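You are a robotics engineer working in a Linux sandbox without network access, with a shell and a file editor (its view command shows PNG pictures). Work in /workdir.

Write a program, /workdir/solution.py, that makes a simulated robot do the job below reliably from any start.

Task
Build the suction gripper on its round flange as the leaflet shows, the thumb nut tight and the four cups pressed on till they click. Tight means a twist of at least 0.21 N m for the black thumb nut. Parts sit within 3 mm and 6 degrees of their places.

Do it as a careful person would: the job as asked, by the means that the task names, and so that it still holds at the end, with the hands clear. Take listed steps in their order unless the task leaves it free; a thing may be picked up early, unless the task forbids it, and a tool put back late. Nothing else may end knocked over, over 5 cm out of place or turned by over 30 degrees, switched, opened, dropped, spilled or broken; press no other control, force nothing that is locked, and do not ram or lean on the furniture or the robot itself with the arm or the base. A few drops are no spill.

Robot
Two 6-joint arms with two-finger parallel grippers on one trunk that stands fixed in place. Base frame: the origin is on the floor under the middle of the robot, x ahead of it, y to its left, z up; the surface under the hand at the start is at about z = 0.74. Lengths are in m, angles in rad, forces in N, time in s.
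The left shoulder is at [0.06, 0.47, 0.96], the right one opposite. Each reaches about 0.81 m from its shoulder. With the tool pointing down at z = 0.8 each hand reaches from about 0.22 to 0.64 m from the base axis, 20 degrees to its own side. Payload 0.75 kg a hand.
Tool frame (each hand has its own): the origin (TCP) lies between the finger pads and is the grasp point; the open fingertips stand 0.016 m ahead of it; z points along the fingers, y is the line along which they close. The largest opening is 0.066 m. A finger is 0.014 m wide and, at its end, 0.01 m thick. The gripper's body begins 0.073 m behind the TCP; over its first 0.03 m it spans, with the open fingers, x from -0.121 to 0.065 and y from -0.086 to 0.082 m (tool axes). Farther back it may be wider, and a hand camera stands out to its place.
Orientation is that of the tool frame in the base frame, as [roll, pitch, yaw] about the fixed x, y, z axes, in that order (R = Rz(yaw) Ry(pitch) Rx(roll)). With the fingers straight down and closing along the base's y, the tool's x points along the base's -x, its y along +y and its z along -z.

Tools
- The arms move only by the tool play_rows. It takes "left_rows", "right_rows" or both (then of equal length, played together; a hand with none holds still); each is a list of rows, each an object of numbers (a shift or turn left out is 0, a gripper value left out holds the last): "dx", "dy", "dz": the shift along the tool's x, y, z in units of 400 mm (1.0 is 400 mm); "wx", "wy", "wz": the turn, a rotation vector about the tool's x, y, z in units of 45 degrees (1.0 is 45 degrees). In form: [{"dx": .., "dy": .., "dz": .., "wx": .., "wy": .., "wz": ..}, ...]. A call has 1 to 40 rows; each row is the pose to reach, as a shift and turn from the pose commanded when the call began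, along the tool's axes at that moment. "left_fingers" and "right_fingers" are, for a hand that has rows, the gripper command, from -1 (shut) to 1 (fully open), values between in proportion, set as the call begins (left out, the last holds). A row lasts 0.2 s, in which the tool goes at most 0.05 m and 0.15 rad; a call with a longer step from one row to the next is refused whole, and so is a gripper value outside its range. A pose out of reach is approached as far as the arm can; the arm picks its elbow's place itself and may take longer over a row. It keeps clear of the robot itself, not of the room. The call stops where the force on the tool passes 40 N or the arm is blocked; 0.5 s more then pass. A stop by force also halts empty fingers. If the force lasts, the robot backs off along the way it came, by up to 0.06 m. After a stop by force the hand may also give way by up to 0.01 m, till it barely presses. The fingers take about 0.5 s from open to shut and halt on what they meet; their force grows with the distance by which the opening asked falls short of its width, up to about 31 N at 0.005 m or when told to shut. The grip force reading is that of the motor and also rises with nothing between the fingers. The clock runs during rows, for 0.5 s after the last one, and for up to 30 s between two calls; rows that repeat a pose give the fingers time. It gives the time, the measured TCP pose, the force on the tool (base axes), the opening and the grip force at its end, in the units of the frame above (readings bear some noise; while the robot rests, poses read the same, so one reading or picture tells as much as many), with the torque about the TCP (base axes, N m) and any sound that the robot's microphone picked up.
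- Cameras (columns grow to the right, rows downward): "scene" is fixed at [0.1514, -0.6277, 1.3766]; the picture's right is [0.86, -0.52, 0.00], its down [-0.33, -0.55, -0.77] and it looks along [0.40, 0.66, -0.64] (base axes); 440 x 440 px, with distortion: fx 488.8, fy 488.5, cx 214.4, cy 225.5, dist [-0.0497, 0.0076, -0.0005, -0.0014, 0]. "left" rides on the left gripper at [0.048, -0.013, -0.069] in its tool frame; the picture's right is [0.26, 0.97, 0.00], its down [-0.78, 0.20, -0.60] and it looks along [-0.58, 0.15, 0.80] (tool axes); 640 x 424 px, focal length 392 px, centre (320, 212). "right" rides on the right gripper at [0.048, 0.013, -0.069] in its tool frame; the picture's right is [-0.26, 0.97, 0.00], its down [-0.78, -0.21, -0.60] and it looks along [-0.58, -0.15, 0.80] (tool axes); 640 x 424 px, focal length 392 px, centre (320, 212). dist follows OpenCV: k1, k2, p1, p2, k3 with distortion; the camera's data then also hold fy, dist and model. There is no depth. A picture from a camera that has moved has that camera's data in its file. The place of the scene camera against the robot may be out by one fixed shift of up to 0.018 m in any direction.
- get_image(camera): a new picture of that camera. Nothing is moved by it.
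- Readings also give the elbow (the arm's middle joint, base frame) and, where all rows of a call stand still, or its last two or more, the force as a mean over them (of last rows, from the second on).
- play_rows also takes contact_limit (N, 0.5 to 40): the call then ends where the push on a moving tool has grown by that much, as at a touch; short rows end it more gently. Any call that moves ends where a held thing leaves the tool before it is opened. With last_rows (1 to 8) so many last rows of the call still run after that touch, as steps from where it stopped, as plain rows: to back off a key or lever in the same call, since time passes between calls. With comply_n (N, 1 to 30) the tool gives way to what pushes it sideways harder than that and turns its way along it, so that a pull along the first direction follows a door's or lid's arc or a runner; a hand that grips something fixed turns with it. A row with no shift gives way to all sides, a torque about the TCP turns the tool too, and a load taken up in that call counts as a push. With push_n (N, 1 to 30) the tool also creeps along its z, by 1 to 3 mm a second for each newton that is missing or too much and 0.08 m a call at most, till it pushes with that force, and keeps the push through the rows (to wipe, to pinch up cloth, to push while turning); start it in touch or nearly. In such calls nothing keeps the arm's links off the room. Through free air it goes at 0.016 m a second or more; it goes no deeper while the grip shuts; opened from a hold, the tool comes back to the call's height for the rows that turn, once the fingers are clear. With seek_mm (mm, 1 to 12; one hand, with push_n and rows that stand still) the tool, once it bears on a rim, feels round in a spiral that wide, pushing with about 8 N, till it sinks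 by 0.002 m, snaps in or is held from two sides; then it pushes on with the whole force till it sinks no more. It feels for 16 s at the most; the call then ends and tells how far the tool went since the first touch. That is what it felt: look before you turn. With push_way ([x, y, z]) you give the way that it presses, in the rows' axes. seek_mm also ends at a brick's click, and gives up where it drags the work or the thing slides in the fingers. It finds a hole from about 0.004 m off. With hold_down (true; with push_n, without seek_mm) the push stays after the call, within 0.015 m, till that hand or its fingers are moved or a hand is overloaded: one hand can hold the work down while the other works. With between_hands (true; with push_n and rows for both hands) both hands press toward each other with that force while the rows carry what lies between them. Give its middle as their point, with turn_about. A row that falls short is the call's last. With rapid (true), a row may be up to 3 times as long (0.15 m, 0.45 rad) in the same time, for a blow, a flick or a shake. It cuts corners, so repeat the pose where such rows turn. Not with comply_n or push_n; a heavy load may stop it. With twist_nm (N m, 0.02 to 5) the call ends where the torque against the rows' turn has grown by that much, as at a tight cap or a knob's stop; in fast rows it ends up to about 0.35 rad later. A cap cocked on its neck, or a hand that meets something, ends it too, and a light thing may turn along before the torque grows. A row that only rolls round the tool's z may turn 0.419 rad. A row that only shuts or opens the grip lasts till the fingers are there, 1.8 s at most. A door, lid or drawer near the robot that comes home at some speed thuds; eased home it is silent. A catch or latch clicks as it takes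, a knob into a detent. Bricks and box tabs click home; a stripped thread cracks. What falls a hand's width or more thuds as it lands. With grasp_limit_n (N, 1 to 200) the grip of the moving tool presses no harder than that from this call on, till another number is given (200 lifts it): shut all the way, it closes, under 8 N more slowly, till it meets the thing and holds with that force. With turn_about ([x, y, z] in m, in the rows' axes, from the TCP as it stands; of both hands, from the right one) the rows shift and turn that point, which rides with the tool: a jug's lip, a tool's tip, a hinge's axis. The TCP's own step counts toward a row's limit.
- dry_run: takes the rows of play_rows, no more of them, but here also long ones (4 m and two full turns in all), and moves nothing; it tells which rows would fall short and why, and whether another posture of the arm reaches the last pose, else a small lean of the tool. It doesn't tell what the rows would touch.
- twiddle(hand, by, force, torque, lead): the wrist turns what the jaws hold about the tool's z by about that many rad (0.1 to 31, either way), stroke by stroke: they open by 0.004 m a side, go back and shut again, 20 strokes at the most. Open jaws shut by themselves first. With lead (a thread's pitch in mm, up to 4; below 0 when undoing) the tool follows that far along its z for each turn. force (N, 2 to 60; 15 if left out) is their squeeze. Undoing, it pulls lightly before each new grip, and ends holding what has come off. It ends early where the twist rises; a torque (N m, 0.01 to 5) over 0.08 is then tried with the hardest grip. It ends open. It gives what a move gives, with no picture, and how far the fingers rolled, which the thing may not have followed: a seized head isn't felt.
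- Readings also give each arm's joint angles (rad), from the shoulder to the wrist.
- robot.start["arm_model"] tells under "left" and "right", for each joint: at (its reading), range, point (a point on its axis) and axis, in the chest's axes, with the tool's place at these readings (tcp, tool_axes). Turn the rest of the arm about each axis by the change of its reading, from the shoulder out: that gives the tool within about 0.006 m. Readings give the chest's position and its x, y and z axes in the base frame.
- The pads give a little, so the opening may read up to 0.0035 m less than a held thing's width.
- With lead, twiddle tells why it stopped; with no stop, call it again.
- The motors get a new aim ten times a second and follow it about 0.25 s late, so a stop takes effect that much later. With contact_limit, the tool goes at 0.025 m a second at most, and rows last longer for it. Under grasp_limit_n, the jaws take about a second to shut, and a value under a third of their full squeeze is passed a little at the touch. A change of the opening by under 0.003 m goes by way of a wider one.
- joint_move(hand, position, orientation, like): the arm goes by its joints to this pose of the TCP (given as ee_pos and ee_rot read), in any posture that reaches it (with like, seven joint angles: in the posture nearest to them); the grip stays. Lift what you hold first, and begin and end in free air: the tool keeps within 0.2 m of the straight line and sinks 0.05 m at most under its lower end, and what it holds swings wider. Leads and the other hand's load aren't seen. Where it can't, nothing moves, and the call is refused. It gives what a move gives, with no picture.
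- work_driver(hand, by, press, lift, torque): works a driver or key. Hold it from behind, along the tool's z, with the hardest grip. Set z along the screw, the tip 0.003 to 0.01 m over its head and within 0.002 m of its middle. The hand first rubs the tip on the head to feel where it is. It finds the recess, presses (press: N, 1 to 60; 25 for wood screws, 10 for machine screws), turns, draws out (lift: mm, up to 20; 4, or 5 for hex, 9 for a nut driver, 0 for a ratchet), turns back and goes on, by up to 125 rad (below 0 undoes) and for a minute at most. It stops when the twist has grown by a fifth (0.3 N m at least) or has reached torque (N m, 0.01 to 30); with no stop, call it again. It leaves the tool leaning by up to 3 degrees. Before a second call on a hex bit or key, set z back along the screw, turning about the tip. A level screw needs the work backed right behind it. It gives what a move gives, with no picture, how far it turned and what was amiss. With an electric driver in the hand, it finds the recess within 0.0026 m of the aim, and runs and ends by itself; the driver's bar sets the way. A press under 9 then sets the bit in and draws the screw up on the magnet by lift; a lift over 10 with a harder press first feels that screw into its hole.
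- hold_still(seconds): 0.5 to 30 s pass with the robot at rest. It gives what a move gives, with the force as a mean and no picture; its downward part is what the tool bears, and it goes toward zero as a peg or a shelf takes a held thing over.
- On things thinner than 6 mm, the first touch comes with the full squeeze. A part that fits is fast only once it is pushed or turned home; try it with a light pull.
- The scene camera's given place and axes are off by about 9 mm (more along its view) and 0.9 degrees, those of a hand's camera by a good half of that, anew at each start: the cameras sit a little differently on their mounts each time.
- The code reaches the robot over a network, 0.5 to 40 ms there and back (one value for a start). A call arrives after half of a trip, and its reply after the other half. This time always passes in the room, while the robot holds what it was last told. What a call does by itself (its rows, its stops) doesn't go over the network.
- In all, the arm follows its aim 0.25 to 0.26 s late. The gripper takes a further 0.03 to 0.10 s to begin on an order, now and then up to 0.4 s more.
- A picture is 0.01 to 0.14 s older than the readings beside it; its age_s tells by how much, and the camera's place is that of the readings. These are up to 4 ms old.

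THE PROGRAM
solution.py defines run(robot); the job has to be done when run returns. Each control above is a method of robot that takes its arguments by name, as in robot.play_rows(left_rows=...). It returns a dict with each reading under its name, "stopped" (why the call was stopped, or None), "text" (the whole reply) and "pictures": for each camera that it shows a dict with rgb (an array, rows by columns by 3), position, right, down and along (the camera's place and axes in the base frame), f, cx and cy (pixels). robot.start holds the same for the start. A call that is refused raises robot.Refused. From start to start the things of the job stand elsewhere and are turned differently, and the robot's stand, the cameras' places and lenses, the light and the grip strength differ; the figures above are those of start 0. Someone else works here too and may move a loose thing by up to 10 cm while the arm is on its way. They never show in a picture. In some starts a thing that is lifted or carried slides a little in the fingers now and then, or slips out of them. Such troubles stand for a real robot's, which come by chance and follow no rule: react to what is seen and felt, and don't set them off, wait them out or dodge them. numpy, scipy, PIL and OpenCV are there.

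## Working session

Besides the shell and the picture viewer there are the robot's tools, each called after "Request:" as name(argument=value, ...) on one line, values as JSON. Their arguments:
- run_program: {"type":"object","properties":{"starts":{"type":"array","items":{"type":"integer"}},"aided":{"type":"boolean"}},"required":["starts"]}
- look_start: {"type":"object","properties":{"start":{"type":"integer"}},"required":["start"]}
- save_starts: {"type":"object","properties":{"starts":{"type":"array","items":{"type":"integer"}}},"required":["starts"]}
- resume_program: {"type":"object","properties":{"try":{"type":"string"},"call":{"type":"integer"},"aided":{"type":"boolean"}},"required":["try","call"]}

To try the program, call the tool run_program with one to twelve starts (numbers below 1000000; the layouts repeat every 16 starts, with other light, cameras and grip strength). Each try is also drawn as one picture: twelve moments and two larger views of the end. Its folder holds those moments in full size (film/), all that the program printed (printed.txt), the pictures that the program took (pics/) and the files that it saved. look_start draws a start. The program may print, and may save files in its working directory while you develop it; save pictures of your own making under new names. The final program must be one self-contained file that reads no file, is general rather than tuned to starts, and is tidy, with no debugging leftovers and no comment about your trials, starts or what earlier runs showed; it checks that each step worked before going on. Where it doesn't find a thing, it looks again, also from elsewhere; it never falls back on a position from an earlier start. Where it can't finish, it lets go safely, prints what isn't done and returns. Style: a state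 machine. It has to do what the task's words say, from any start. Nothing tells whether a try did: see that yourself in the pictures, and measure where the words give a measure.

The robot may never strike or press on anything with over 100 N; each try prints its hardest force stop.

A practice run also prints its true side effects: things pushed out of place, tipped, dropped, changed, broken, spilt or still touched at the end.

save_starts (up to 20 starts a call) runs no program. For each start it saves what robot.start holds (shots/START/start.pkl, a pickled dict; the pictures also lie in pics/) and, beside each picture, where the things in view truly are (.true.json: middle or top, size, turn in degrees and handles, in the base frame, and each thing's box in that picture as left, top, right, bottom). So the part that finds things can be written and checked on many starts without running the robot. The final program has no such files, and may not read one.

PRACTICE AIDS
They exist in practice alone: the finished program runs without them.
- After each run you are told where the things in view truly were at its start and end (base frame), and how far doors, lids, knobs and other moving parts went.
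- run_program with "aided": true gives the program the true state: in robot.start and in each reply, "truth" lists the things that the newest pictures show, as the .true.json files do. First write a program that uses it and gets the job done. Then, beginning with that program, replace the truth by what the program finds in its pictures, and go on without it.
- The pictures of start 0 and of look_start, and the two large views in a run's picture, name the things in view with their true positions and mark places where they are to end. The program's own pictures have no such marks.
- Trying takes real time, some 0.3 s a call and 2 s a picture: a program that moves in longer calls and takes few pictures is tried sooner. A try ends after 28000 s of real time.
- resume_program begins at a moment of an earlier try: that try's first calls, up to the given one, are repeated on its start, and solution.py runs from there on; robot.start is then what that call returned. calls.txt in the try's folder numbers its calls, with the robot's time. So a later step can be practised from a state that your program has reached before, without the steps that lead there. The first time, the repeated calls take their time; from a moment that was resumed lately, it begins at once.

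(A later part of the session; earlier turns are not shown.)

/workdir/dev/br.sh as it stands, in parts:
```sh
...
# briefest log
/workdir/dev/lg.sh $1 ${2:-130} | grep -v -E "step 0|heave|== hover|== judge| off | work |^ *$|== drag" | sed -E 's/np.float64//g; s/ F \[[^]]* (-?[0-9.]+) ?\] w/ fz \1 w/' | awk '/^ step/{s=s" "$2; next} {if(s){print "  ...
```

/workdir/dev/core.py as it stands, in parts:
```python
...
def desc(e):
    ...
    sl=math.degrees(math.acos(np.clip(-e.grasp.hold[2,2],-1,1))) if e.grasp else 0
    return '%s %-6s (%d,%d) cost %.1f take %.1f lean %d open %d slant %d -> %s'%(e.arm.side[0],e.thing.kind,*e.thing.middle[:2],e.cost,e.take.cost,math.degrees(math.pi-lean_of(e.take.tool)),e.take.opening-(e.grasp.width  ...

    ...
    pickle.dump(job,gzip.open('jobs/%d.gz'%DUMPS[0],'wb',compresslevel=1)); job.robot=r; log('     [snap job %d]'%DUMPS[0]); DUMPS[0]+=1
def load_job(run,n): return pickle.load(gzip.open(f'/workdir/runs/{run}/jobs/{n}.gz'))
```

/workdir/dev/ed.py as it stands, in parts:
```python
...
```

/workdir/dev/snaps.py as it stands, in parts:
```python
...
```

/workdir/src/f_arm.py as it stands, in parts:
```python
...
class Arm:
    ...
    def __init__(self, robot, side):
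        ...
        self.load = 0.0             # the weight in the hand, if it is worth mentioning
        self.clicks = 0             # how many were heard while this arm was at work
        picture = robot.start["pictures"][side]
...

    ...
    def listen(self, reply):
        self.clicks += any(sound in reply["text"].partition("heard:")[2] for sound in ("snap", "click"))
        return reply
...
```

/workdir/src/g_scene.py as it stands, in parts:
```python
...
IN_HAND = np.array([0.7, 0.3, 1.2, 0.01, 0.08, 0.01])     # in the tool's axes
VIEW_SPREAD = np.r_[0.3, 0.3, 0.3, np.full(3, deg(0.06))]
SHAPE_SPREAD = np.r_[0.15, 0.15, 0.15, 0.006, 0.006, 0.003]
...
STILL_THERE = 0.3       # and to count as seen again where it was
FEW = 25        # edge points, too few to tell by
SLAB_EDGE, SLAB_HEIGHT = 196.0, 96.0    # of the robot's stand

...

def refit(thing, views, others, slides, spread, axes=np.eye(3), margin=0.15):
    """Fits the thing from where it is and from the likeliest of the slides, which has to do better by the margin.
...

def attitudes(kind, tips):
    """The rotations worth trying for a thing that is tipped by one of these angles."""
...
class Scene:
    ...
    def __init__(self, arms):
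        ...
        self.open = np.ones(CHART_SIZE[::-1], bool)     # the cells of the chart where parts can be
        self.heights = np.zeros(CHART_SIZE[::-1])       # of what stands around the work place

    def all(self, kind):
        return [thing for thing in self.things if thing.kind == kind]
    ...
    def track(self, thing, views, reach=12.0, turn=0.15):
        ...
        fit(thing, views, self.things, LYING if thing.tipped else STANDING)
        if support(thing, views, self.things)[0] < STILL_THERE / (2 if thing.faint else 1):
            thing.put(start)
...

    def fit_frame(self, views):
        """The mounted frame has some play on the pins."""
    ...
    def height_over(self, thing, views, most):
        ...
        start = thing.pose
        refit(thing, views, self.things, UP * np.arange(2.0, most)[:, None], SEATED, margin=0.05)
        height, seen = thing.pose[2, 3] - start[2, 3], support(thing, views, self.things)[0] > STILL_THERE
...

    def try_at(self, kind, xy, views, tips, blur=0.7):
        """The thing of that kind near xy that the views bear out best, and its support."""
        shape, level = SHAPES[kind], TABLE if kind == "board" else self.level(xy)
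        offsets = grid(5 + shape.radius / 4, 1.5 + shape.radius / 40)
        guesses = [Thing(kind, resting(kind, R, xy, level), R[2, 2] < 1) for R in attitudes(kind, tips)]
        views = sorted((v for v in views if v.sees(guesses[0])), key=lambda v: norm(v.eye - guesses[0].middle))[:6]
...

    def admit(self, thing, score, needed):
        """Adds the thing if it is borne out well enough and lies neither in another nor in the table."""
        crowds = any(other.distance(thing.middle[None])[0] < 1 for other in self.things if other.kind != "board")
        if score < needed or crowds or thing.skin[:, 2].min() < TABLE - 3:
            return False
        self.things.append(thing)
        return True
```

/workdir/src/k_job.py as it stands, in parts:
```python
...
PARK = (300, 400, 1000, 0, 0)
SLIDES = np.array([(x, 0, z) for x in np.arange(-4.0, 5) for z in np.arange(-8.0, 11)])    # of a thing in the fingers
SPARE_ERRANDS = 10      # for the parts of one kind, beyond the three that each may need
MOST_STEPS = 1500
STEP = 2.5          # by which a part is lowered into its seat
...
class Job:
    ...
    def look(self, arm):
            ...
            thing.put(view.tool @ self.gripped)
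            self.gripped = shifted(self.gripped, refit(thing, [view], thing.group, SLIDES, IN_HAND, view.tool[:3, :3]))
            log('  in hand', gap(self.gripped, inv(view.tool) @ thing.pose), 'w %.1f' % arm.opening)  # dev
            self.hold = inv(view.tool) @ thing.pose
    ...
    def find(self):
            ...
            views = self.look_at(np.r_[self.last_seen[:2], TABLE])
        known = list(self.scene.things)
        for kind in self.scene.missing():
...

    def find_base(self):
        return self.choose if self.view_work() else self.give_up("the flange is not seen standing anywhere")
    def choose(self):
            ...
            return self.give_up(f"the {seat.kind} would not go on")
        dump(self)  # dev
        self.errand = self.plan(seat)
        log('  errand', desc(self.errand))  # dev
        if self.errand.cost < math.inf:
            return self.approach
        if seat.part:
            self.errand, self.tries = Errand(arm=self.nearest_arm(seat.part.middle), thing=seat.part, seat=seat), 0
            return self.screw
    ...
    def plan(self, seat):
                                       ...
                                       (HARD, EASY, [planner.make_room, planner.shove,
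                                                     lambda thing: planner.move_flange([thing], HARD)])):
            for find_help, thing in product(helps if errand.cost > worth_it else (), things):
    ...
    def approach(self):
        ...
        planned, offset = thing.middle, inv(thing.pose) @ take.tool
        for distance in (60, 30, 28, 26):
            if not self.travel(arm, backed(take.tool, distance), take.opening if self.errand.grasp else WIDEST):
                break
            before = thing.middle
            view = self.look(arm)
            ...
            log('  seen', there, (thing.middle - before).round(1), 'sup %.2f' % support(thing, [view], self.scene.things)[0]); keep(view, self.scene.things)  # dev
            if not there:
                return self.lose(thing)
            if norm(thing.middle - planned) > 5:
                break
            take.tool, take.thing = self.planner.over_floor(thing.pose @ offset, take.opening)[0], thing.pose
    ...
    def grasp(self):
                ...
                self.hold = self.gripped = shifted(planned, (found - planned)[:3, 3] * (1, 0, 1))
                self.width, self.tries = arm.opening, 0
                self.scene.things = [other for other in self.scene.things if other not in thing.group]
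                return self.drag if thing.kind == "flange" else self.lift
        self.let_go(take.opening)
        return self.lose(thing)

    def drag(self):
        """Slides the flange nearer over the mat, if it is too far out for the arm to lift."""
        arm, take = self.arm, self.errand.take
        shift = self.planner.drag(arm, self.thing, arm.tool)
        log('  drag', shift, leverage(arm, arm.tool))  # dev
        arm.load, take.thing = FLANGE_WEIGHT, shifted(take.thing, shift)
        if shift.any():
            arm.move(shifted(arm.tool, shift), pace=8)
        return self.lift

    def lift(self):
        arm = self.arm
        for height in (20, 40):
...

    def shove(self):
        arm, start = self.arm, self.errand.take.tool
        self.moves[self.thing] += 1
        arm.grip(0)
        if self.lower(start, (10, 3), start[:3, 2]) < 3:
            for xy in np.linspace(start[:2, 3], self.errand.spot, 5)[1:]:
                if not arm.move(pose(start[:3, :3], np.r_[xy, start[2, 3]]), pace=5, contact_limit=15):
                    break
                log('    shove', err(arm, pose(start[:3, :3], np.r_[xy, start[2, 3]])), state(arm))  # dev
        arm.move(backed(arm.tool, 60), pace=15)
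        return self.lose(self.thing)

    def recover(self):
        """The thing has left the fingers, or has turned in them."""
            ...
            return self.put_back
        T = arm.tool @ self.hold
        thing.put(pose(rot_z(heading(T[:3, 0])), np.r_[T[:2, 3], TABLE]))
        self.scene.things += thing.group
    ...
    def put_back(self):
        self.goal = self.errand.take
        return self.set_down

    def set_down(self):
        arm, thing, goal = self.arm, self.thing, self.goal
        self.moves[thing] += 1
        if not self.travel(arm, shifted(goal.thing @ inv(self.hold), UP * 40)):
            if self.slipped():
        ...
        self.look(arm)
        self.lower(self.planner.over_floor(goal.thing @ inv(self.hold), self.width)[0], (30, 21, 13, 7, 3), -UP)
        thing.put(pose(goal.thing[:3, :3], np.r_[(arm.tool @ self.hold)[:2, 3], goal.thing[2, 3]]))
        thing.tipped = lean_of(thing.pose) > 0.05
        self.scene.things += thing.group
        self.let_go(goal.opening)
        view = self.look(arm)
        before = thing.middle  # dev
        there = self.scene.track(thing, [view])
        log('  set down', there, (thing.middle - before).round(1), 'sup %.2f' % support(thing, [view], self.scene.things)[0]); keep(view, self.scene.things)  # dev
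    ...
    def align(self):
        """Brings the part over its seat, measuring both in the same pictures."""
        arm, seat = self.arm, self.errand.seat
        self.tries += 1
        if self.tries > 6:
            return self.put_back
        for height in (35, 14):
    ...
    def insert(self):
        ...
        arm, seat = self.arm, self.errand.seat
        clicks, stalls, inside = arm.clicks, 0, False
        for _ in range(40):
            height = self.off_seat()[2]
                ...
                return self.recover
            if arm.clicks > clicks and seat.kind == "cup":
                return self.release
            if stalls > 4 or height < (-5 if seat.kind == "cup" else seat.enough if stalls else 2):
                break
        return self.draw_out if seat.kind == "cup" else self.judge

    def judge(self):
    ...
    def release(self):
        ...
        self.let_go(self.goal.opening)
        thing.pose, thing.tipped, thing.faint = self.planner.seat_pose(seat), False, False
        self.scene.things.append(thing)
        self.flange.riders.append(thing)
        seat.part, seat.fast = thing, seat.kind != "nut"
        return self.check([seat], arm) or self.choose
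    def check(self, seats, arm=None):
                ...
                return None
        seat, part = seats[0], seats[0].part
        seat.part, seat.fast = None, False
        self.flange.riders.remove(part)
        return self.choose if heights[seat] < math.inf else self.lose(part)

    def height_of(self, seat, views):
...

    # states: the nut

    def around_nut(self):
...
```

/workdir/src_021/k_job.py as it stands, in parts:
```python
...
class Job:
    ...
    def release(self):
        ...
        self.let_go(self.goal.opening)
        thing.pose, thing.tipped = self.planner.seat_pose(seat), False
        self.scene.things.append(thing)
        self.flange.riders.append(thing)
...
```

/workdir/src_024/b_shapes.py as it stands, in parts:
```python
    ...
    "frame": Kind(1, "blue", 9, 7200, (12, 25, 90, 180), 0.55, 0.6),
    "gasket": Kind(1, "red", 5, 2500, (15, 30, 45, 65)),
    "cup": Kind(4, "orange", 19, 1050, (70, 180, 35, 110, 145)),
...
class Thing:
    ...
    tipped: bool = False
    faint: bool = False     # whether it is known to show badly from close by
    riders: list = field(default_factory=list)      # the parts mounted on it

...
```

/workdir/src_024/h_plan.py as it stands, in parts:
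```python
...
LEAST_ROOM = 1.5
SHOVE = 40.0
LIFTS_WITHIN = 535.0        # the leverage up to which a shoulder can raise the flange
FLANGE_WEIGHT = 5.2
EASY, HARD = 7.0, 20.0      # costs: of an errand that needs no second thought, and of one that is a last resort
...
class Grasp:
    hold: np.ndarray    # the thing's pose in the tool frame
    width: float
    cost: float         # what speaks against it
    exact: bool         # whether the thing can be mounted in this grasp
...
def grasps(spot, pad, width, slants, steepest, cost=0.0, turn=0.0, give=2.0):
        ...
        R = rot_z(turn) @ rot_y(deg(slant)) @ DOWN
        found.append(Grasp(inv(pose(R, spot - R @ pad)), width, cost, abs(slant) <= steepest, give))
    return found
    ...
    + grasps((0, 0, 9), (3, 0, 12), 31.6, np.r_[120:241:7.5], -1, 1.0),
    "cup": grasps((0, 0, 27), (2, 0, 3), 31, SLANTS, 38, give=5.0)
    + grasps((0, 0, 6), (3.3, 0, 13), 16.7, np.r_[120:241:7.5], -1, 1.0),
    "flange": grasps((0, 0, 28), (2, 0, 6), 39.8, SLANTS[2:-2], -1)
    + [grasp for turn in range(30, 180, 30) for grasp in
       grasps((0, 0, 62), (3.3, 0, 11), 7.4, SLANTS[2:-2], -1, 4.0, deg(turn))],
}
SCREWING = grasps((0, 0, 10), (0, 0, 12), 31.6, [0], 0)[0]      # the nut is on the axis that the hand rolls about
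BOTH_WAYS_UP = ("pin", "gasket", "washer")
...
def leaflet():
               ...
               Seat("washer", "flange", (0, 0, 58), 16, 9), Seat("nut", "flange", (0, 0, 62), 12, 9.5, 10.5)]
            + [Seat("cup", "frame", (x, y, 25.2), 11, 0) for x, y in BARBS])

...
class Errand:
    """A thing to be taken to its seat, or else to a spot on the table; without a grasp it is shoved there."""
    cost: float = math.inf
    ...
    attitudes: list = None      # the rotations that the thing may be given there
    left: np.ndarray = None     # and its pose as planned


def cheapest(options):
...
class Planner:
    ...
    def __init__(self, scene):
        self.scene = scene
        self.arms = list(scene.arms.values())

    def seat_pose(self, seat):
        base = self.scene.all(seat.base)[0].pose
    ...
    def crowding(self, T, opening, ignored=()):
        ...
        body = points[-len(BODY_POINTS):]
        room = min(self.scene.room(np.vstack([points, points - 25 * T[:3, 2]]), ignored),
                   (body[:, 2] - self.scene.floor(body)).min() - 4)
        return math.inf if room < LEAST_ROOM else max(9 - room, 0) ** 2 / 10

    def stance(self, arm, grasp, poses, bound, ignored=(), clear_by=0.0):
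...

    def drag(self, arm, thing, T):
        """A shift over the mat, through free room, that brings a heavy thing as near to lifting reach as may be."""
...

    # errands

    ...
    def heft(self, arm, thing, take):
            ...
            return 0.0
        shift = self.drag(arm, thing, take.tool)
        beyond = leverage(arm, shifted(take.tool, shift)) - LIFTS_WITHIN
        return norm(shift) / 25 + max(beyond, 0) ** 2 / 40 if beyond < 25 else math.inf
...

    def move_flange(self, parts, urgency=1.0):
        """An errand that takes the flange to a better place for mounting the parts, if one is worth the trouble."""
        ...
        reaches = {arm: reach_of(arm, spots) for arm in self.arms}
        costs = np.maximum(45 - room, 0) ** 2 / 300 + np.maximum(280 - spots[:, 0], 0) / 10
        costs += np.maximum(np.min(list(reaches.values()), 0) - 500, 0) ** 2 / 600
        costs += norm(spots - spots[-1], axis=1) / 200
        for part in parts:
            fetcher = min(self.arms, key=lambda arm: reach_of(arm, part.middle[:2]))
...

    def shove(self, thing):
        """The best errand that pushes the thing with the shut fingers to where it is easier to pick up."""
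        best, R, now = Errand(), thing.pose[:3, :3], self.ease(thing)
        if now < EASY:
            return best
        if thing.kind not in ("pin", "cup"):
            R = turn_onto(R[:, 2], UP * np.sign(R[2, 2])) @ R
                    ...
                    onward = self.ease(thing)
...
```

```bash
cd /workdir; cat dev/p1.py; grep -n -E "errand|job|CHECK|found|stopped|so far" runs/024_start62/log.txt | sed -E 's/np.float64//g; s/array//g' | cut -c1-170 | tail -42
```

```text
# offline: play the plan on a surveyed scene (N), on true places (tN) or on a dumped job (RUN:n)
from core import *
import sys,time
LOG[0]=sys.stdout if os.environ.get('V') else None
def load(arg):
    if ':' in arg:
        J=load_job(*arg.split(':'))
        for a in J.arms.values(): a.load=0
        return J
    st=16 if arg[0]=='t' else int(arg)
    S,V=pickle.load(open(f'/workdir/dev/scene{st}.pkl','rb'))
    for t in S.things: t.riders=[]
    S.map_heights(V)
    if arg[0]=='t':
        S.things=true_things(truth_of(int(arg[1:]))); S.heights[:,60:255]=0; S.heights[80:540,255:270]=0; S.open[80:540,40:270]=True
        for a in S.arms.values(): a.errors[:]=0
    J=Job.__new__(Job); J.scene=S; J.arms=S.arms; J.planner=Planner(S); J.seats=leaflet(); J.moves=Counter(); return J
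def play(J,most=30):
    S,P,fl=J.scene,J.planner,J.flange
    for n in range(most):
        seat=next((s for s in J.seats if not s.part),None)
        if not seat: break
        t0=time.time(); e=J.plan(seat)
        if e.cost>5 or not e.seat: print('  ',seat.kind,desc(e),'%.0fs'%(time.time()-t0))
        if e.cost==math.inf:
            t=J.loose(seat.kind)[0]; seat.part=t; t.put(P.seat_pose(seat)); fl.riders.append(t); continue
        t=e.thing
        if e.seat: e.seat.part=t; t.put(P.seat_pose(e.seat)); fl.riders.append(t); continue
        J.moves[t]+=1
        if e.grasp:
            T=e.left
            if t.kind=='cup' and lean_of(T)>.5: T=resting('cup',rot_z(heading(T[:3,2]))@rot_y(deg(70)),e.spot,TABLE)
        else:
            R=t.pose[:3,:3]; R=R if t.kind in('pin','cup') else turn_onto(R[:,2],UP*np.sign(R[2,2]))@R
            T=resting(t.kind,R,t.middle[:2]+(e.spot-e.take.tool[:2,3])*.85,TABLE)
        t.put(T)
if __name__=='__main__':
  for arg in sys.argv[1:]: print('==',arg); play(load(arg))
1146:   found cup [311.9 163.  753. ] lean 70 True
1151:     [snap job 17]
1152:    so far none | other none
1153:    so far none | other none
1154:    so far none | other l cup    (311,162) cost 10.4 take 4.0 lean 0 open 0 slant 0 -> shove (([305., 145.]), 0)
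1155:    so far l cup    (311,162) cost 17.4 take 4.0 lean 0 open 0 slant 0 -> shove (([305., 145.]), 0) | other none
1156:  errand l cup    (311,162) cost 17.4 take 4.0 lean 0 open 0 slant 0 -> shove (([305., 145.]), 0)
1165:   found cup [312.  162.7 753.1] lean 70 True
1170:     [snap job 18]
1171:    so far none | other none
1172:    so far none | other none
1173:    so far none | other l cup    (311,162) cost 10.3 take 4.0 lean 0 open 0 slant 0 -> shove (([305., 145.]), 0)
1174:    so far l cup    (311,162) cost 17.3 take 4.0 lean 0 open 0 slant 0 -> shove (([305., 145.]), 0) | other none
1175:  errand l cup    (311,162) cost 17.3 take 4.0 lean 0 open 0 slant 0 -> shove (([305., 145.]), 0)
1183:   found cup [312.1 162.7 753. ] lean 70 True
1188:     [snap job 19]
1189:    so far none | other none
1190:    so far none | other none
1191:    so far none | other l cup    (312,162) cost 10.2 take 4.0 lean 0 open 0 slant 0 -> shove (([305., 145.]), 0)
1192:    so far l cup    (312,162) cost 17.2 take 4.0 lean 0 open 0 slant 0 -> shove (([305., 145.]), 0) | other none
1193:  errand l cup    (312,162) cost 17.2 take 4.0 lean 0 open 0 slant 0 -> shove (([305., 145.]), 0)
1201:   found cup [312.1 162.7 753.1] lean 70 True
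1206:     [snap job 20]
1207:    so far none | other none
1208:    so far none | other none
1209:    so far none | other l cup    (312,162) cost 10.2 take 3.6 lean 0 open 0 slant 0 -> shove (([298., 149.]), 0)
1210:    so far l cup    (312,162) cost 17.2 take 3.6 lean 0 open 0 slant 0 -> shove (([298., 149.]), 0) | other none
1211:  errand l cup    (312,162) cost 17.2 take 3.6 lean 0 open 0 slant 0 -> shove (([298., 149.]), 0)
1220:   found cup [312.  162.9 753. ] lean 70 True
1225:     [snap job 21]
1226:    so far none | other none
1227:    so far none | other none
1228:    so far none | other l cup    (312,162) cost 10.3 take 4.0 lean 0 open 0 slant 0 -> shove (([305., 145.]), 0)
1229:    so far l cup    (312,162) cost 17.3 take 4.0 lean 0 open 0 slant 0 -> shove (([305., 145.]), 0) | other none
1230:  errand l cup    (312,162) cost 17.3 take 4.0 lean 0 open 0 slant 0 -> shove (([305., 145.]), 0)
1239:   found cup [312.1 162.8 753. ] lean 70 True
1244:     [snap job 22]
1245:    so far none | other none
1246:    so far none | other none
1247:    so far none | other l cup    (312,162) cost 10.2 take 3.6 lean 0 open 0 slant 0 -> shove (([298., 149.]), 0)
1248:    so far l cup    (312,162) cost 17.2 take 3.6 lean 0 open 0 slant 0 -> shove (([298., 149.]), 0) | other none
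1249:  errand l cup    (312,162) cost 17.2 take 3.6 lean 0 open 0 slant 0 -> shove (([298., 149.]), 0)
```

```bash
cd /workdir; sed -n 1156,1170p runs/024_start62/log.txt | cut -c1-150; cd dev; export OMP_NUM_THREADS=1; python3 - <<'E'
from core import *
J=load_job('024_start62',17)
for t in J.scene.things: print(t.kind,t.middle.round(),round(math.degrees(lean_of(t.pose))),round(math.degrees(heading(t.pose[:3,0]))))
E
n=$(sed -n 1156,1170p ../runs/024_start62/log.txt | grep -o "snap [0-9]*\]" | tr -dc '0-9\n' | head -4 | paste -sd,); python3 snaps.py 024_start62 $n 2 1.1
```

```text
  errand l cup    (311,162) cost 17.4 take 4.0 lean 0 open 0 slant 0 -> shove (array([305., 145.]), 0)
== approach 1000 t 1785
  seen True [ 0.5 -0.2 -0.6] sup 0.60
     [snap 145]
  seen True [ 0.3 -0.  -0.4] sup 0.62
     [snap 146]
== shove 1004 t 1821
    down 10 [4.5 0.1 8.3] fz 22.4
== find 1008 t 1828
   found cup [312.  162.7 753.1] lean 70 True
     [snap 147]
     [snap 148]
     [snap 149]
== choose 1014 t 1840
     [snap job 18]
board [429. -83. 749.] 0 -93
flange [373. 185. 777.] 0 119
rest [323. 298. 747.] 0 90
pin [360. 209. 784.] 0 119
pin [386. 162. 784.] 0 119
gasket [373. 185. 785.] 0 119
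frame [373. 184. 805.] 0 119
washer [373. 185. 801.] 0 119
nut [373. 185. 810.] 0 119
cup [429. 153. 826.] 0 119
cup [370. 120. 826.] 0 119
cup [376. 249. 826.] 0 119
cup [312. 163. 753.] 70 4
```

View /workdir/pics/a.png

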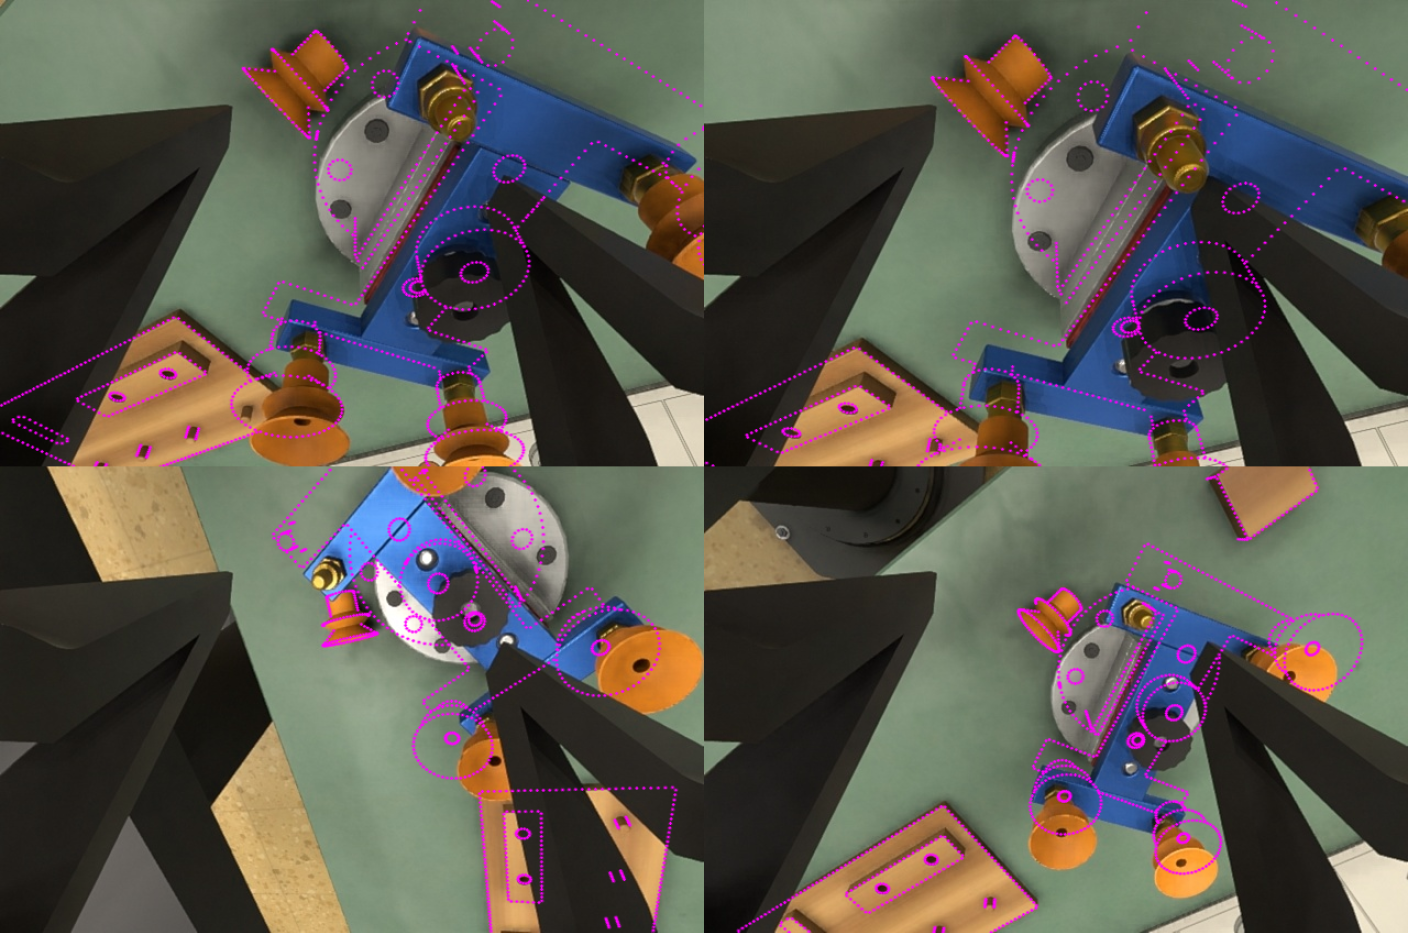

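```bash
cd /workdir/dev; export OMP_NUM_THREADS=1 OPENBLAS_NUM_THREADS=1; python3 - <<'E'
from ed import *
# ---- scene
cut('G','def refit(thing','def attitudes','''def refit(thing, views, others, slides, spread, margin, axes=np.eye(3), pivot=(0, 0, 0), tilts=np.zeros((1, 3))):
    """Fits the thing from where it is and from the likeliest slides and tilts, which have to do better by the margin.

    Returns the pose that the best fit began from.
    """
    start, at, guesses, fits = thing.pose, pose(None, pivot), [], []
    for tilt in tilts:
        thing.put(nudged(start @ at, np.r_[0, 0, 0, axes @ tilt]) @ inv(at))
        scores = support(thing, views, others, slides @ axes.T, 2.0) / (1 + slides[:, 0] ** 2 / 30)
        guesses.append((scores.max(), shifted(thing.pose, axes @ slides[scores.argmax()])))
    for guess in [start] + [T for _, T in sorted(guesses, key=lambda pair: -pair[0])[:5]]:
        thing.put(guess)
        fit(thing, views, others, spread, axes=axes, pivot=pivot)
        fits.append((support(thing, views, others)[0] - margin * (guess is not start), thing.pose, guess))
    log('    refit', ' '.join('%.2f' % f[0] for f in fits))  # dev
    _, best, guess = max(fits, key=lambda entry: entry[0])
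    thing.put(best)
    return guess


''')
sub('G','SEATED, margin=0.05)','SEATED, 0.05)')
sub('G','FEW = 25 ','FEW = 90 ')
sub('G','''SLAB_EDGE, SLAB''','''PERCHES = (0.0, 9.6, 44.0, 57.5)    # the heights at which a thing can lie by the flange or on it
SLAB_EDGE, SLAB''')
sub('G','''        self.heights = np.zeros(CHART_SIZE[::-1])       # of what stands around the work place
''','''        self.heights = np.zeros(CHART_SIZE[::-1])       # of what stands around the work place
        self.glaring = []       # spots where a thing didn't show from close by
''')
sub('G','''        if support(thing, views, self.things)[0] < STILL_THERE / (2 if thing.faint else 1):''','''        faint = any(norm(thing.middle - spot) < 3 for spot in self.glaring)
        if support(thing, views, self.things)[0] < STILL_THERE / (2 if faint else 1):''')
sub('B','''    faint: bool = False     # whether it is known to show badly from close by
''','')
sub('G','''    def fit_frame(self, views):''','''    def review(self, views):
        """Follows up the things that the views show to have moved, and forgets those that are gone."""
        riders = [rider for thing in self.things for rider in thing.riders]
        for thing in [thing for thing in self.things if thing not in riders]:
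            if sum(shown(thing, view, self.things)[0] for view in views) < FEW:
                continue
            if thing.kind == "flange":
                self.regain(thing, views)
            elif support(thing, views, self.things)[0] < STILL_THERE and not self.track(thing, views):
                log('   gone', thing.kind)  # dev
                self.things.remove(thing)

    def fit_frame(self, views):''')
sub('G','''    def try_at(self, kind, xy, views, tips, blur=0.7):
        """The thing of that kind near xy that the views bear out best, and its support."""
        shape, level = SHAPES[kind], TABLE if kind == "board" else self.level(xy)
''','''    def try_at(self, kind, xy, views, tips, blur=0.7, perch=0.0):
        """The thing of that kind near xy that the views bear out best, and its support."""
        shape, level = SHAPES[kind], perch + (TABLE if kind == "board" or perch else self.level(xy))
''')
sub('G','''resting(kind, R, xy, level), R[2, 2] < 1) for R''','''resting(kind, R, xy, level), R[2, 2] < 1 or perch > 0) for R''')
sub('G','''    def admit(self, thing, score, needed):
        """Adds the thing if it is borne out well enough and lies neither in another nor in the table."""
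        crowds = any(other.distance(thing.middle[None])[0] < 1 for other in self.things if other.kind != "board")
        if score < needed or crowds or thing.skin[:, 2].min() < TABLE - 3:
            return False
''','''    def search_flange(self, kind, views):
        """Looks for a missing part by the flange and on it, where it is half hidden or off the table."""
        flange, looks, found = self.all("flange")[0], KINDS[kind], []
        unlike = [member for member in flange.group if KINDS[member.kind].colour != looks.colour]
        for perch in PERCHES:
            spots = self.spots(kind, views, 3, perch, unlike)
            trials = [(xy, (0, 90) + looks.tips) for xy in spots if norm(xy - flange.middle[:2]) < 110]
            if looks.colour == "metal" and perch:
                spots = flange.middle + grid(48, 12) + UP * (TABLE + perch - flange.middle[2])
                borne = np.min([member.distance(spots) for member in flange.group], 0) < 3
                trials += [(xy, (90,) if kind == "pin" else (0,)) for xy in spots[borne, :2]]
            found += [self.try_at(kind, xy, views, tips, perch=perch) for xy, tips in trials]
        for thing, score in sorted(found, key=lambda pair: -pair[1]):
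            log('    on flange', kind, thing.middle.round(), '%.2f' % score) if score > SURE else 0  # dev
            if self.admit(thing, score, SURE + 0.1):
                break

    def admit(self, thing, score, needed):
        """Adds the thing if it is borne out well enough and lies neither in another nor in the table."""
        core = apply(thing.pose, 0.6 * thing.shape.skin[::3] + 0.4 * thing.shape.middle)
        crowds = any((other.distance(core) <= 0).mean() > 0.2 for other in self.things if other.kind != "board")
        if score < needed or crowds or thing.skin[:, 2].min() < TABLE - 3:
            return False
''')
sub('B','(15, 30, 45, 65))','(15, 30, 45, 65, 85))')
# ---- planner
sub('H','''    hold: np.ndarray    # the thing's pose in the tool frame
''','''    hold: np.ndarray    # the thing's pose in the tool frame
    spot: tuple         # the point of it that is between the pads
''')
sub('H','Grasp(inv(pose(R, spot - R @ pad)), width,','Grasp(inv(pose(R, spot - R @ pad)), spot, width,')
sub('H','grasps((0, 0, 27), (2, 0, 3), 31, SLANTS, 38, give=5.0)','grasps((0, 0, 27), (2, 0, -1), 31, SLANTS, 38, give=5.0)')
sub('H','''    + [grasp for turn in range(30, 180, 30) for grasp in
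       grasps((0, 0, 62), (3.3, 0, 11), 7.4, SLANTS[2:-2], -1, 4.0, deg(turn))],
}
''','''    + [grasp for turn in range(0, 180, 30) for z in (62, 69) for grasp in
       grasps((0, 0, z), (3.3, 0, 11), 7.4, SLANTS[2:-2:2], -1, z / 15, deg(turn))],
}
BY_THE_NUT = [grasp for turn in range(0, 180, 30) for grasp in
              grasps((0, 0, 70), (3, 0, 12), 31.6, SLANTS[4:-4:2], -1, 0.0, deg(turn))]
''')
sub('H','''Seat("cup", "frame", (x, y, 25.2), 11, 0) for''','''Seat("cup", "frame", (x, y, 25.2), 11, 4, 7) for''')
sub('H','''    """A thing to be taken to its seat, or else to a spot on the table; without a grasp it is shoved there."""''',
'''    """A thing to be taken to its seat or to a spot on the table, or only dragged; without a grasp it is shoved."""''')
sub('H','''    left: np.ndarray = None     # and its pose as planned
''','''    left: np.ndarray = None     # and its pose as planned
    shift: np.ndarray = None    # by which it is dragged or shoved
''')
sub('H','''        self.arms = list(scene.arms.values())
''','''        self.arms = list(scene.arms.values())
        self.tried = []     # poses of the hand that were of no avail
''')
sub('H','''        room = min(self.scene.room(np.vstack([points, points - 25 * T[:3, 2]]), ignored),
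                   (body[:, 2] - self.scene.floor(body)).min() - 4)
        return math.inf if room < LEAST_ROOM else max(9 - room, 0) ** 2 / 10
''','''        room = min(self.scene.room(np.vstack([points - back * T[:3, 2] for back in (0, 25, 55)]), ignored),
                   (body[:, 2] - self.scene.floor(body)).min() - 4)
        again = sum(norm(T[:3, 3] - old[:3, 3]) < 12 and norm(gap(T, old)[3:]) < 0.3 for old in self.tried)
        return math.inf if room < LEAST_ROOM else max(9 - room, 0) ** 2 / 10 + 5 * again
''')
cut('H','    def drag(self, arm, thing, T):','    # errands','''    def pressing(self, cup):
        """The errand that sets the shut fingertips on a cup."""
        top, errands = apply(cup.pose, UP * cup.shape.height), []
        for arm, lean, roll in product(self.arms, (0, 12, 24, 36), ALL_ROUND[::3]):
            R = arm.facing(top, deg(lean), roll)[:3, :3]
            T = pose(R, top - R @ TIP)
            errands.append(Errand(strain(arm, T) + self.crowding(T, 0, [cup]), arm, cup, None, Stance(0, T)))
        return cheapest(errands)

    def drags(self, thing, ways, farthest):
        """The shifts along those ways by which the thing can be dragged over the mat through free room."""
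        shifts, skin = [np.zeros(3)], np.vstack([member.skin for member in thing.group])
        for way in ways:
            for shift in np.arange(10, farthest + 1, 5)[:, None] * way:
                if self.scene.room(skin + shift, thing.group) < 4 or self.scene.floor(skin + shift, 4).max() > TABLE:
                    break
                shifts.append(shift)
        return np.array(shifts)

    def drag_in(self, arm, thing, T):
        """The shift that brings a heavy thing, held from T, as near to lifting reach as may be."""
        turns = np.radians([0, -20, 20, -40, 40, -60, 60]) if leverage(arm, T) > LIFTS_WITHIN else ()
        shifts = self.drags(thing, [rot_z(turn) @ -unit(wrist_of(arm, T) * (1, 1, 0)) for turn in turns], 70)
        return min(shifts, key=lambda shift: max(leverage(arm, shifted(T, shift)), LIFTS_WITHIN) + norm(shift) / 10)

''')
sub('H','''        shift = self.drag(arm, thing, take.tool)
''','''        if any(rider.kind == "frame" for rider in thing.riders):
            return math.inf
        shift = self.drag_in(arm, thing, take.tool)
''')
sub('H','''        costs = np.maximum(45 - room, 0) ** 2 / 300 + np.maximum(280 - spots[:, 0], 0) / 10
        costs += np.maximum(np.min(list(reaches.values()), 0) - 500, 0) ** 2 / 600
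        costs += norm(spots - spots[-1], axis=1) / 200
''','''        costs = self.as_site(spots) + np.maximum(45 - room, 0) ** 2 / 300 + norm(spots - spots[-1], axis=1) / 200
''')
sub('H','''    def move_flange(self, parts''','''    def as_site(self, spots):
        """What speaks against building at each of these spots."""
        reach = np.min([reach_of(arm, spots) for arm in self.arms], 0)
        return np.maximum(280 - spots[:, 0], 0) / 10 + np.maximum(reach - 500, 0) ** 2 / 600

    def move_flange(self, parts''')
cut('H','    def shove(self, thing):','    # ways','''    def drag_flange(self, thing, seats):
        """The best errand that drags the flange to where it lets the thing be picked up or mounted."""
        best, flange = Errand(), self.scene.all("flange")[0]
        holds = BY_THE_NUT if any(rider.kind == "nut" for rider in flange.riders) else GRASPS["flange"]
        takes = [(self.taking(arm, flange, grasp), arm, grasp) for arm, grasp in product(self.arms, holds)]
        take, arm, grasp = min(takes, key=lambda entry: entry[0].cost + entry[2].cost)
        shifts = self.drags(flange, [R[:, 0] for R in UPRIGHT[::2]] if take.tool is not None else [], 100)
        shifts = shifts[np.isin(np.rint(norm(shifts, axis=1)), (30, 60, 100))]
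        costs = take.cost + self.as_site((flange.middle + shifts)[:, :2]) + norm(shifts, axis=1) / 100
        near = norm(thing.middle - flange.middle) < 170
        for cost, shift in sorted(zip(costs, shifts), key=lambda pair: pair[0]):
            T = shifted(take.tool, shift)
            cost += strain(arm, T) + self.crowding(T, take.opening, flange.group)
            if cost < best.cost:
                with supposing(flange, shifted(flange.pose, shift)):
                    cost += self.ease(thing) if near else self.direct([thing], seats, HARD).cost
                best = cheapest([best, Errand(cost, arm, flange, grasp, take, shift=shift)])
        return best

    def shove(self, thing):
        """The best errand that pushes the thing with the shut fingers to where it is easier to pick up."""
        best, R, now = Errand(), thing.pose[:3, :3], self.ease(thing)
        if now < EASY:
            return best
        if thing.kind not in ("pin", "cup"):
            R = turn_onto(R[:, 2], UP * np.sign(R[2, 2])) @ R
        for asides in ((0,), (-5, 5, -10, 10)):
            for way in (R[:, 0] for R in UPRIGHT):
                room = self.scene.room(np.vstack([thing.skin + way * k * SHOVE for k in (0.5, 0.75, 1)]), thing.group)
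                errand = self.behind(thing, way, asides, best.cost) if room > (2 if asides == (0,) else 0) else Errand()
                if errand.cost < best.cost:
                    end = (thing.middle + way * (SHOVE - 6))[:2]
                    with supposing(thing, resting(thing.kind, R, end, self.scene.level(end))):
                        onward = self.ease(thing)
                    best = cheapest([best, replace(errand, cost=errand.cost + onward + max(20 - room, 0) / 3)])
            if best.arm:
                break
        return best

    def behind(self, thing, way, asides, bound):
        """The best shove of the thing along that way, if one costs less than the bound."""
        best, fingers = Errand(bound), np.vstack(both_fingers(FINGER_POINTS, 0))
        bottom, top = thing.skin[:, 2].min(), thing.skin[:, 2].max()
        heights = [height for height in (0, 10, 17, 27) if bottom + height < top - 2]
        for arm, lean, roll, height, aside in product(self.arms, (0, 15, 30, 38, 45), ALL_ROUND[::3], heights, asides):
            R = arm.facing(thing.middle, deg(lean), roll)[:3, :3]
            start = pose(R, np.r_[thing.middle[:2], bottom + height] + aside * np.cross(UP, way) - R @ TIP)
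            start, cost = self.over_floor(start, 0)[0], height / 10
            if cost + strain(arm, start) > best.cost or thing.distance(apply(start, fingers) + UP).min() > 0:
                continue
            while thing.distance(apply(start, fingers)).min() < 6:
                start = shifted(start, -2 * way)
            for T in (shifted(start, way * k * SHOVE) for k in (0, 0.5, 1)):
                if cost < best.cost:
                    cost += (strain(arm, T) + self.crowding(T, 0, thing.group) + self.over_floor(T, 0)[1] ** 2) / 3
            if cost < best.cost:
                cost += self.crowding(backed(start, STANDOFF + 25), WIDEST) / 3
            best = cheapest([best, Errand(cost, arm, thing, None, Stance(cost, start), shift=way * SHOVE)])
        return best if best.arm else Errand()

''')
sub('H','''SHOVE = 40.0
''','''SHOVE = 40.0
STANDOFF = 30.0     # how much farther off than before a grasp the hand looks before a shove
''')
sub('H','''        best, R, now = Errand(), thing.pose[:3, :3], self.ease(thing)
        if now < EASY:
            return best
        if thing.kind not in ("pin", "cup"):
            R = turn_onto(R[:, 2], UP * np.sign(R[2, 2])) @ R
''','''        best, lies = Errand(), thing.pose[:3, :3]
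        if self.ease(thing) < EASY:
            return best
        if thing.kind not in ("pin", "cup"):
            lies = turn_onto(lies[:, 2], UP * math.copysign(1, lies[2, 2])) @ lies
''')
sub('H','resting(thing.kind, R, end, self.scene.level(end))','resting(thing.kind, lies, end, self.scene.level(end))')
# ---- job
sub('K','''SPARE_ERRANDS''','''SPARE_ERRANDS''',2)
sub('K','''# of a thing in the fingers
''','''# of a thing in the fingers
ROCKS = np.array([(x, y, 0) for x in np.linspace(-0.16, 0.16, 5) for y in np.linspace(-0.16, 0.16, 5)])     # of a cup
''')
sub('K','''            self.gripped = shifted(self.gripped, refit(thing, [view], thing.group, SLIDES, IN_HAND, view.tool[:3, :3]))
''','''            spread, margin, tilts = (ROCKING, 0.05, ROCKS) if thing.kind == "cup" else (IN_HAND, 0.15, np.zeros((1, 3)))
            self.gripped = inv(view.tool) @ refit(thing, [view], thing.group, SLIDES, spread, margin,
                                                  view.tool[:3, :3], self.errand.grasp.spot, tilts)
''')
sub('K','''log('  in hand', gap(self.gripped, inv(view.tool) @ thing.pose), 'w %.1f' % arm.opening)''','''log('  in hand', gap(self.errand.grasp.hold @ pose(None, self.errand.grasp.spot), inv(view.tool) @ thing.pose @ pose(None, self.errand.grasp.spot)), 'w %.1f' % arm.opening)''')
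sub('G','''VIEW_SPREAD =''','''ROCKING = np.array([0.7, 0.3, 1.2, 0.05, 0.08, 0.01])     # for a cup, which the fingers hold by its thin lip
VIEW_SPREAD =''')
cut('K','        known = list(self.scene.things)','    def find_base','''        self.scene.review(views)
        known = list(self.scene.things)  # dev
        for kind in self.scene.missing():
            self.scene.search(kind, views)
        for kind in self.scene.missing():
            if kind in GRASPS and self.scene.all("flange"):
                self.scene.search_flange(kind, views)
        for thing in self.scene.things[len(known):]:  # dev
            log('   found', thing.kind, thing.middle.round(1), 'lean %.0f' % math.degrees(lean_of(thing.pose)))  # dev
        for v in views: keep(v, self.scene.things)  # dev
        self.searches += 1
        return self.find if self.scene.missing() and self.searches < 3 else self.choose

''')
sub('K','''        if seat.part:
            self.errand, self.tries =''','''        if seat.part:
            self.errand, self.tries =''')
sub('K','''        dump(self)  # dev
''','''        dump(self)  # dev
        if seat.part and seat.kind == "cup":
            self.errand = replace(self.planner.pressing(seat.part), seat=seat)
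            return self.press
''')
sub('K','''                                                     lambda thing: planner.move_flange([thing], HARD)])):''',
'''                                                     lambda thing: planner.move_flange([thing], HARD),
                                                     lambda thing: planner.drag_flange(thing, seats)])):''')
sub('K','''        for distance in (60, 30, 28, 26):
            if not self.travel(arm, backed(take.tool, distance), take.opening if self.errand.grasp else WIDEST):
                break
''','''        standoff, opening = (0, take.opening) if self.errand.grasp else (STANDOFF, WIDEST)
        for distance in (60, 30, 28, 26):
            if not self.travel(arm, backed(take.tool, distance + standoff), opening):
                self.planner.tried.append(take.tool)
                return self.lose(thing)
''')
sub('K','''            if not there:
                return self.lose(thing)
''','''            if not there:
                self.scene.glaring.append(thing.middle)
                return self.lose(thing)
''')
sub('K','''        self.let_go(take.opening)
        return self.lose(thing)
''','''        self.planner.tried.append(take.tool)
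        self.let_go(take.opening)
        return self.lose(thing)
''')
cut('K','    def drag(self):','    def lift(self):','''    def drag(self):
        """Slides the flange over the mat: out of the way, or nearer if it is too far out for the arm to lift."""
        arm, errand = self.arm, self.errand
        shift = self.planner.drag_in(arm, self.thing, arm.tool) if errand.shift is None else errand.shift
        log('  drag', shift, leverage(arm, arm.tool))  # dev
        arm.load, errand.take.thing = FLANGE_WEIGHT, shifted(errand.take.thing, shift)
        if shift.any():
            arm.move(shifted(arm.tool, shift), pace=8)
        self.goal = errand.take
        return self.lift if errand.shift is None else self.leave

''')
cut('K','    def shove(self):','    def recover(self):','''    def shove(self):
        arm, start = self.arm, self.errand.take.tool
        self.planner.tried.append(start)
        arm.grip(0)
        if self.lower(start, (30, 10, 3), start[:3, 2]) < 3:
            for share in (0.25, 0.5, 0.75, 1):
                if not arm.move(shifted(start, share * self.errand.shift), pace=5, contact_limit=15):
                    break
                log('    shove', err(arm, shifted(start, share * self.errand.shift)), state(arm))  # dev
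        arm.move(backed(arm.tool, 60), pace=15)
        return self.lose(self.thing)

''')
sub('K','''        T = arm.tool @ self.hold
        thing.put(''','''        if self.errand.seat and norm(self.off_seat()[:2]) < 12:
            self.goal.opening = WIDEST
            return self.release
        T = arm.tool @ self.hold
        thing.put(''')
sub('K','''        self.goal = self.errand.take
        return self.set_down
''','''        self.goal = self.errand.take
        self.planner.tried.append(self.goal.tool)
        return self.set_down
''')
sub('K','''        self.moves[thing] += 1
        if not self.travel(arm, shifted(goal''','''        if not self.travel(arm, shifted(goal''')
sub('K','''(30, 21, 13, 7, 3), -UP)
''','''(30, 21, 13, 7, 3), -UP)
        return self.leave

    def leave(self):
        """Lets the thing go on the table and looks whether it stands there."""
        arm, thing, goal = self.arm, self.thing, self.goal
        self.moves[thing] += 1
''')
sub('K','''        if self.tries > 6:
            return self.put_back''','''        if self.tries > 4:
            return self.put_back''')
sub('K','''        clicks, stalls, inside = arm.clicks, 0, False
''','''        arm.clicked, stalls, inside = False, 0, False
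''')
sub('K','''            if arm.clicks > clicks and seat.kind == "cup":
                return self.release
            if stalls > 4 or height < (-5 if seat.kind == "cup" else seat.enough if stalls else 2):
                break
        return self.draw_out if seat.kind == "cup" else self.judge
''','''            if seat.kind == "cup" and (arm.clicked or stalls > 2 and height < seat.enough):
                return self.release
            if FORCE.get('loose') and seat.kind == 'cup' and height < 4: FORCE['loose'] -= 1; return self.release  # dev
            if stalls > 4 or height < (-5 if seat.kind == "cup" else seat.enough if stalls else 2):
                break
        return self.draw_out if seat.kind == "cup" else self.judge
''')
sub('K','''        thing.pose, thing.tipped, thing.faint = self.planner.seat_pose(seat), False, False
''','''        thing.pose, thing.tipped = self.planner.seat_pose(seat), False
''')
sub('K','''seat.part, seat.fast = thing, seat.kind != "nut"''','''seat.part, seat.fast = thing, arm.clicked if seat.kind == "cup" else seat.kind != "nut"''')
sub('K','''        seat, part = seats[0], seats[0].part
        seat.part, seat.fast = None, False
        self.flange.riders.remove(part)
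        return self.choose if heights[seat] < math.inf else self.lose(part)
''','''        part = self.vacate(seats[0])
        return self.choose if heights[seats[0]] < math.inf else self.lose(part)

    def vacate(self, seat):
        """Counts the part in that seat as loose again, and returns it."""
        part, seat.part, seat.fast = seat.part, None, False
        self.flange.riders.remove(part)
        return part
''')
sub('K','''    # states: the nut
''','''    def press(self):
        """Presses with the shut fingers on a cup that sits loose on its barb, till it clicks."""
        arm, cup, seat = self.arm, self.thing, self.errand.seat
        offset, arm.clicked, push = inv(cup.pose) @ self.errand.take.tool, False, 0
        if self.travel(arm, backed(cup.pose @ offset, 30), WIDEST) and self.sight_base(self.look(arm)):
            arm.grip(0)
            T = cup.pose @ offset
            self.lower(T, (10, 3), -UP)
            while not arm.clicked and push <= 12 and arm.tool[2, 3] > T[2, 3] - 16:
                height = arm.tool[2, 3]
                arm.steer(shifted(T, UP * (height - STEP - T[2, 3])), TIP, push)
                log('  press', push, err(arm, T), state(arm), tail(arm))  # dev
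                push += 3 * (arm.tool[2, 3] > height - 0.4 * STEP)
            arm.move(shifted(arm.tool, UP * 40), pace=10)
        seat.fast = arm.clicked
        return self.choose if seat.fast else self.lose(self.vacate(seat))

    # states: the nut
''')
sub('K','''        """Brings the part over its seat, measuring both in the same pictures."""
        arm, seat = self.arm, self.errand.seat
''','''        """Brings the part over its seat, measuring both in the same pictures."""
        arm, seat = self.arm, self.errand.seat
''')
sub('K','''                self.width, self.tries = arm.opening, 0
''','''                self.width, self.tries, arm.clicked = arm.opening, 0, False
''')
sub('F','''        self.clicks = 0             # how many were heard while this arm was at work''','''        self.clicked = False        # whether a click was heard while this arm was at work''')
sub('F','''self.clicks += any(''','''self.clicked |= any(''')
E
cat >> core.py <<'E'
FORCE={}
E
python3 - <<'E'
import re
s=open('/workdir/dev/core.py').read()
s=s.replace("""'seat' if e.seat else ('shove ' if not e.grasp else '')+str((e.spot.round(),round(math.degrees(lean_of(e.left))) if e.left is not None else 0)))""","""'seat' if e.seat else ('shove ' if not e.grasp else 'drag ')+str(e.shift.round()) if e.shift is not None else '%s %d'%(e.spot.round(),math.degrees(lean_of(e.left))))""")
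s=s.replace("def load_job(run,n): return pickle.load(gzip.open(f'/workdir/runs/{run}/jobs/{n}.gz'))","""def load_job(run,n):
    J=pickle.load(gzip.open(f'/workdir/runs/{run}/jobs/{n}.gz')); J.planner.__dict__.setdefault('tried',[]); J.scene.__dict__.setdefault('glaring',[]); return J""")
open('/workdir/dev/core.py','w').write(s)
s=open('/workdir/dev/p1.py').read()
s=s.replace("""        if e.grasp:
            T=e.left""","""        if e.grasp and e.shift is not None: T=shifted(t.pose,e.shift)
        elif e.grasp:
            T=e.left""").replace("(e.spot-e.take.tool[:2,3])*.85","e.shift[:2]*.85").replace("S.map_heights(V)","S.glaring=[]; S.map_heights(V)")
open('/workdir/dev/p1.py','w').write(s)
E
python3 build.py; V=1 python3 p1.py 024_start62:17; python3 p1.py t1 t3 t11
```

```text
unused: []
undefined: set()
unused local set_down {'thing'}
2374 lines
== 024_start62:17
    so far none | other none
    so far none | other none
    so far none | other l cup    (311,162) cost 12.7 take 2.9 lean 0 open 0 slant 0 -> shove [-10. -39.   0.]
    so far l cup    (311,162) cost 19.7 take 2.9 lean 0 open 0 slant 0 -> shove [-10. -39.   0.] | other none
    so far l cup    (311,162) cost 19.7 take 2.9 lean 0 open 0 slant 0 -> shove [-10. -39.   0.] | other l flange (373,185) cost 1.3 take 0.2 lean 0 open 16 slant 0 -> drag [60.  0.  0.]
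   cup l flange (373,185) cost 8.3 take 0.2 lean 0 open 16 slant 0 -> drag [60.  0.  0.] 48s
   cup l cup    (311,162) cost 5.8 take 4.0 lean 39 open 16 slant 29 -> seat 0s
Still running in the background as job /tmp/bash_jobs.1000/bb5eb47418b3 (pid 3745).
```

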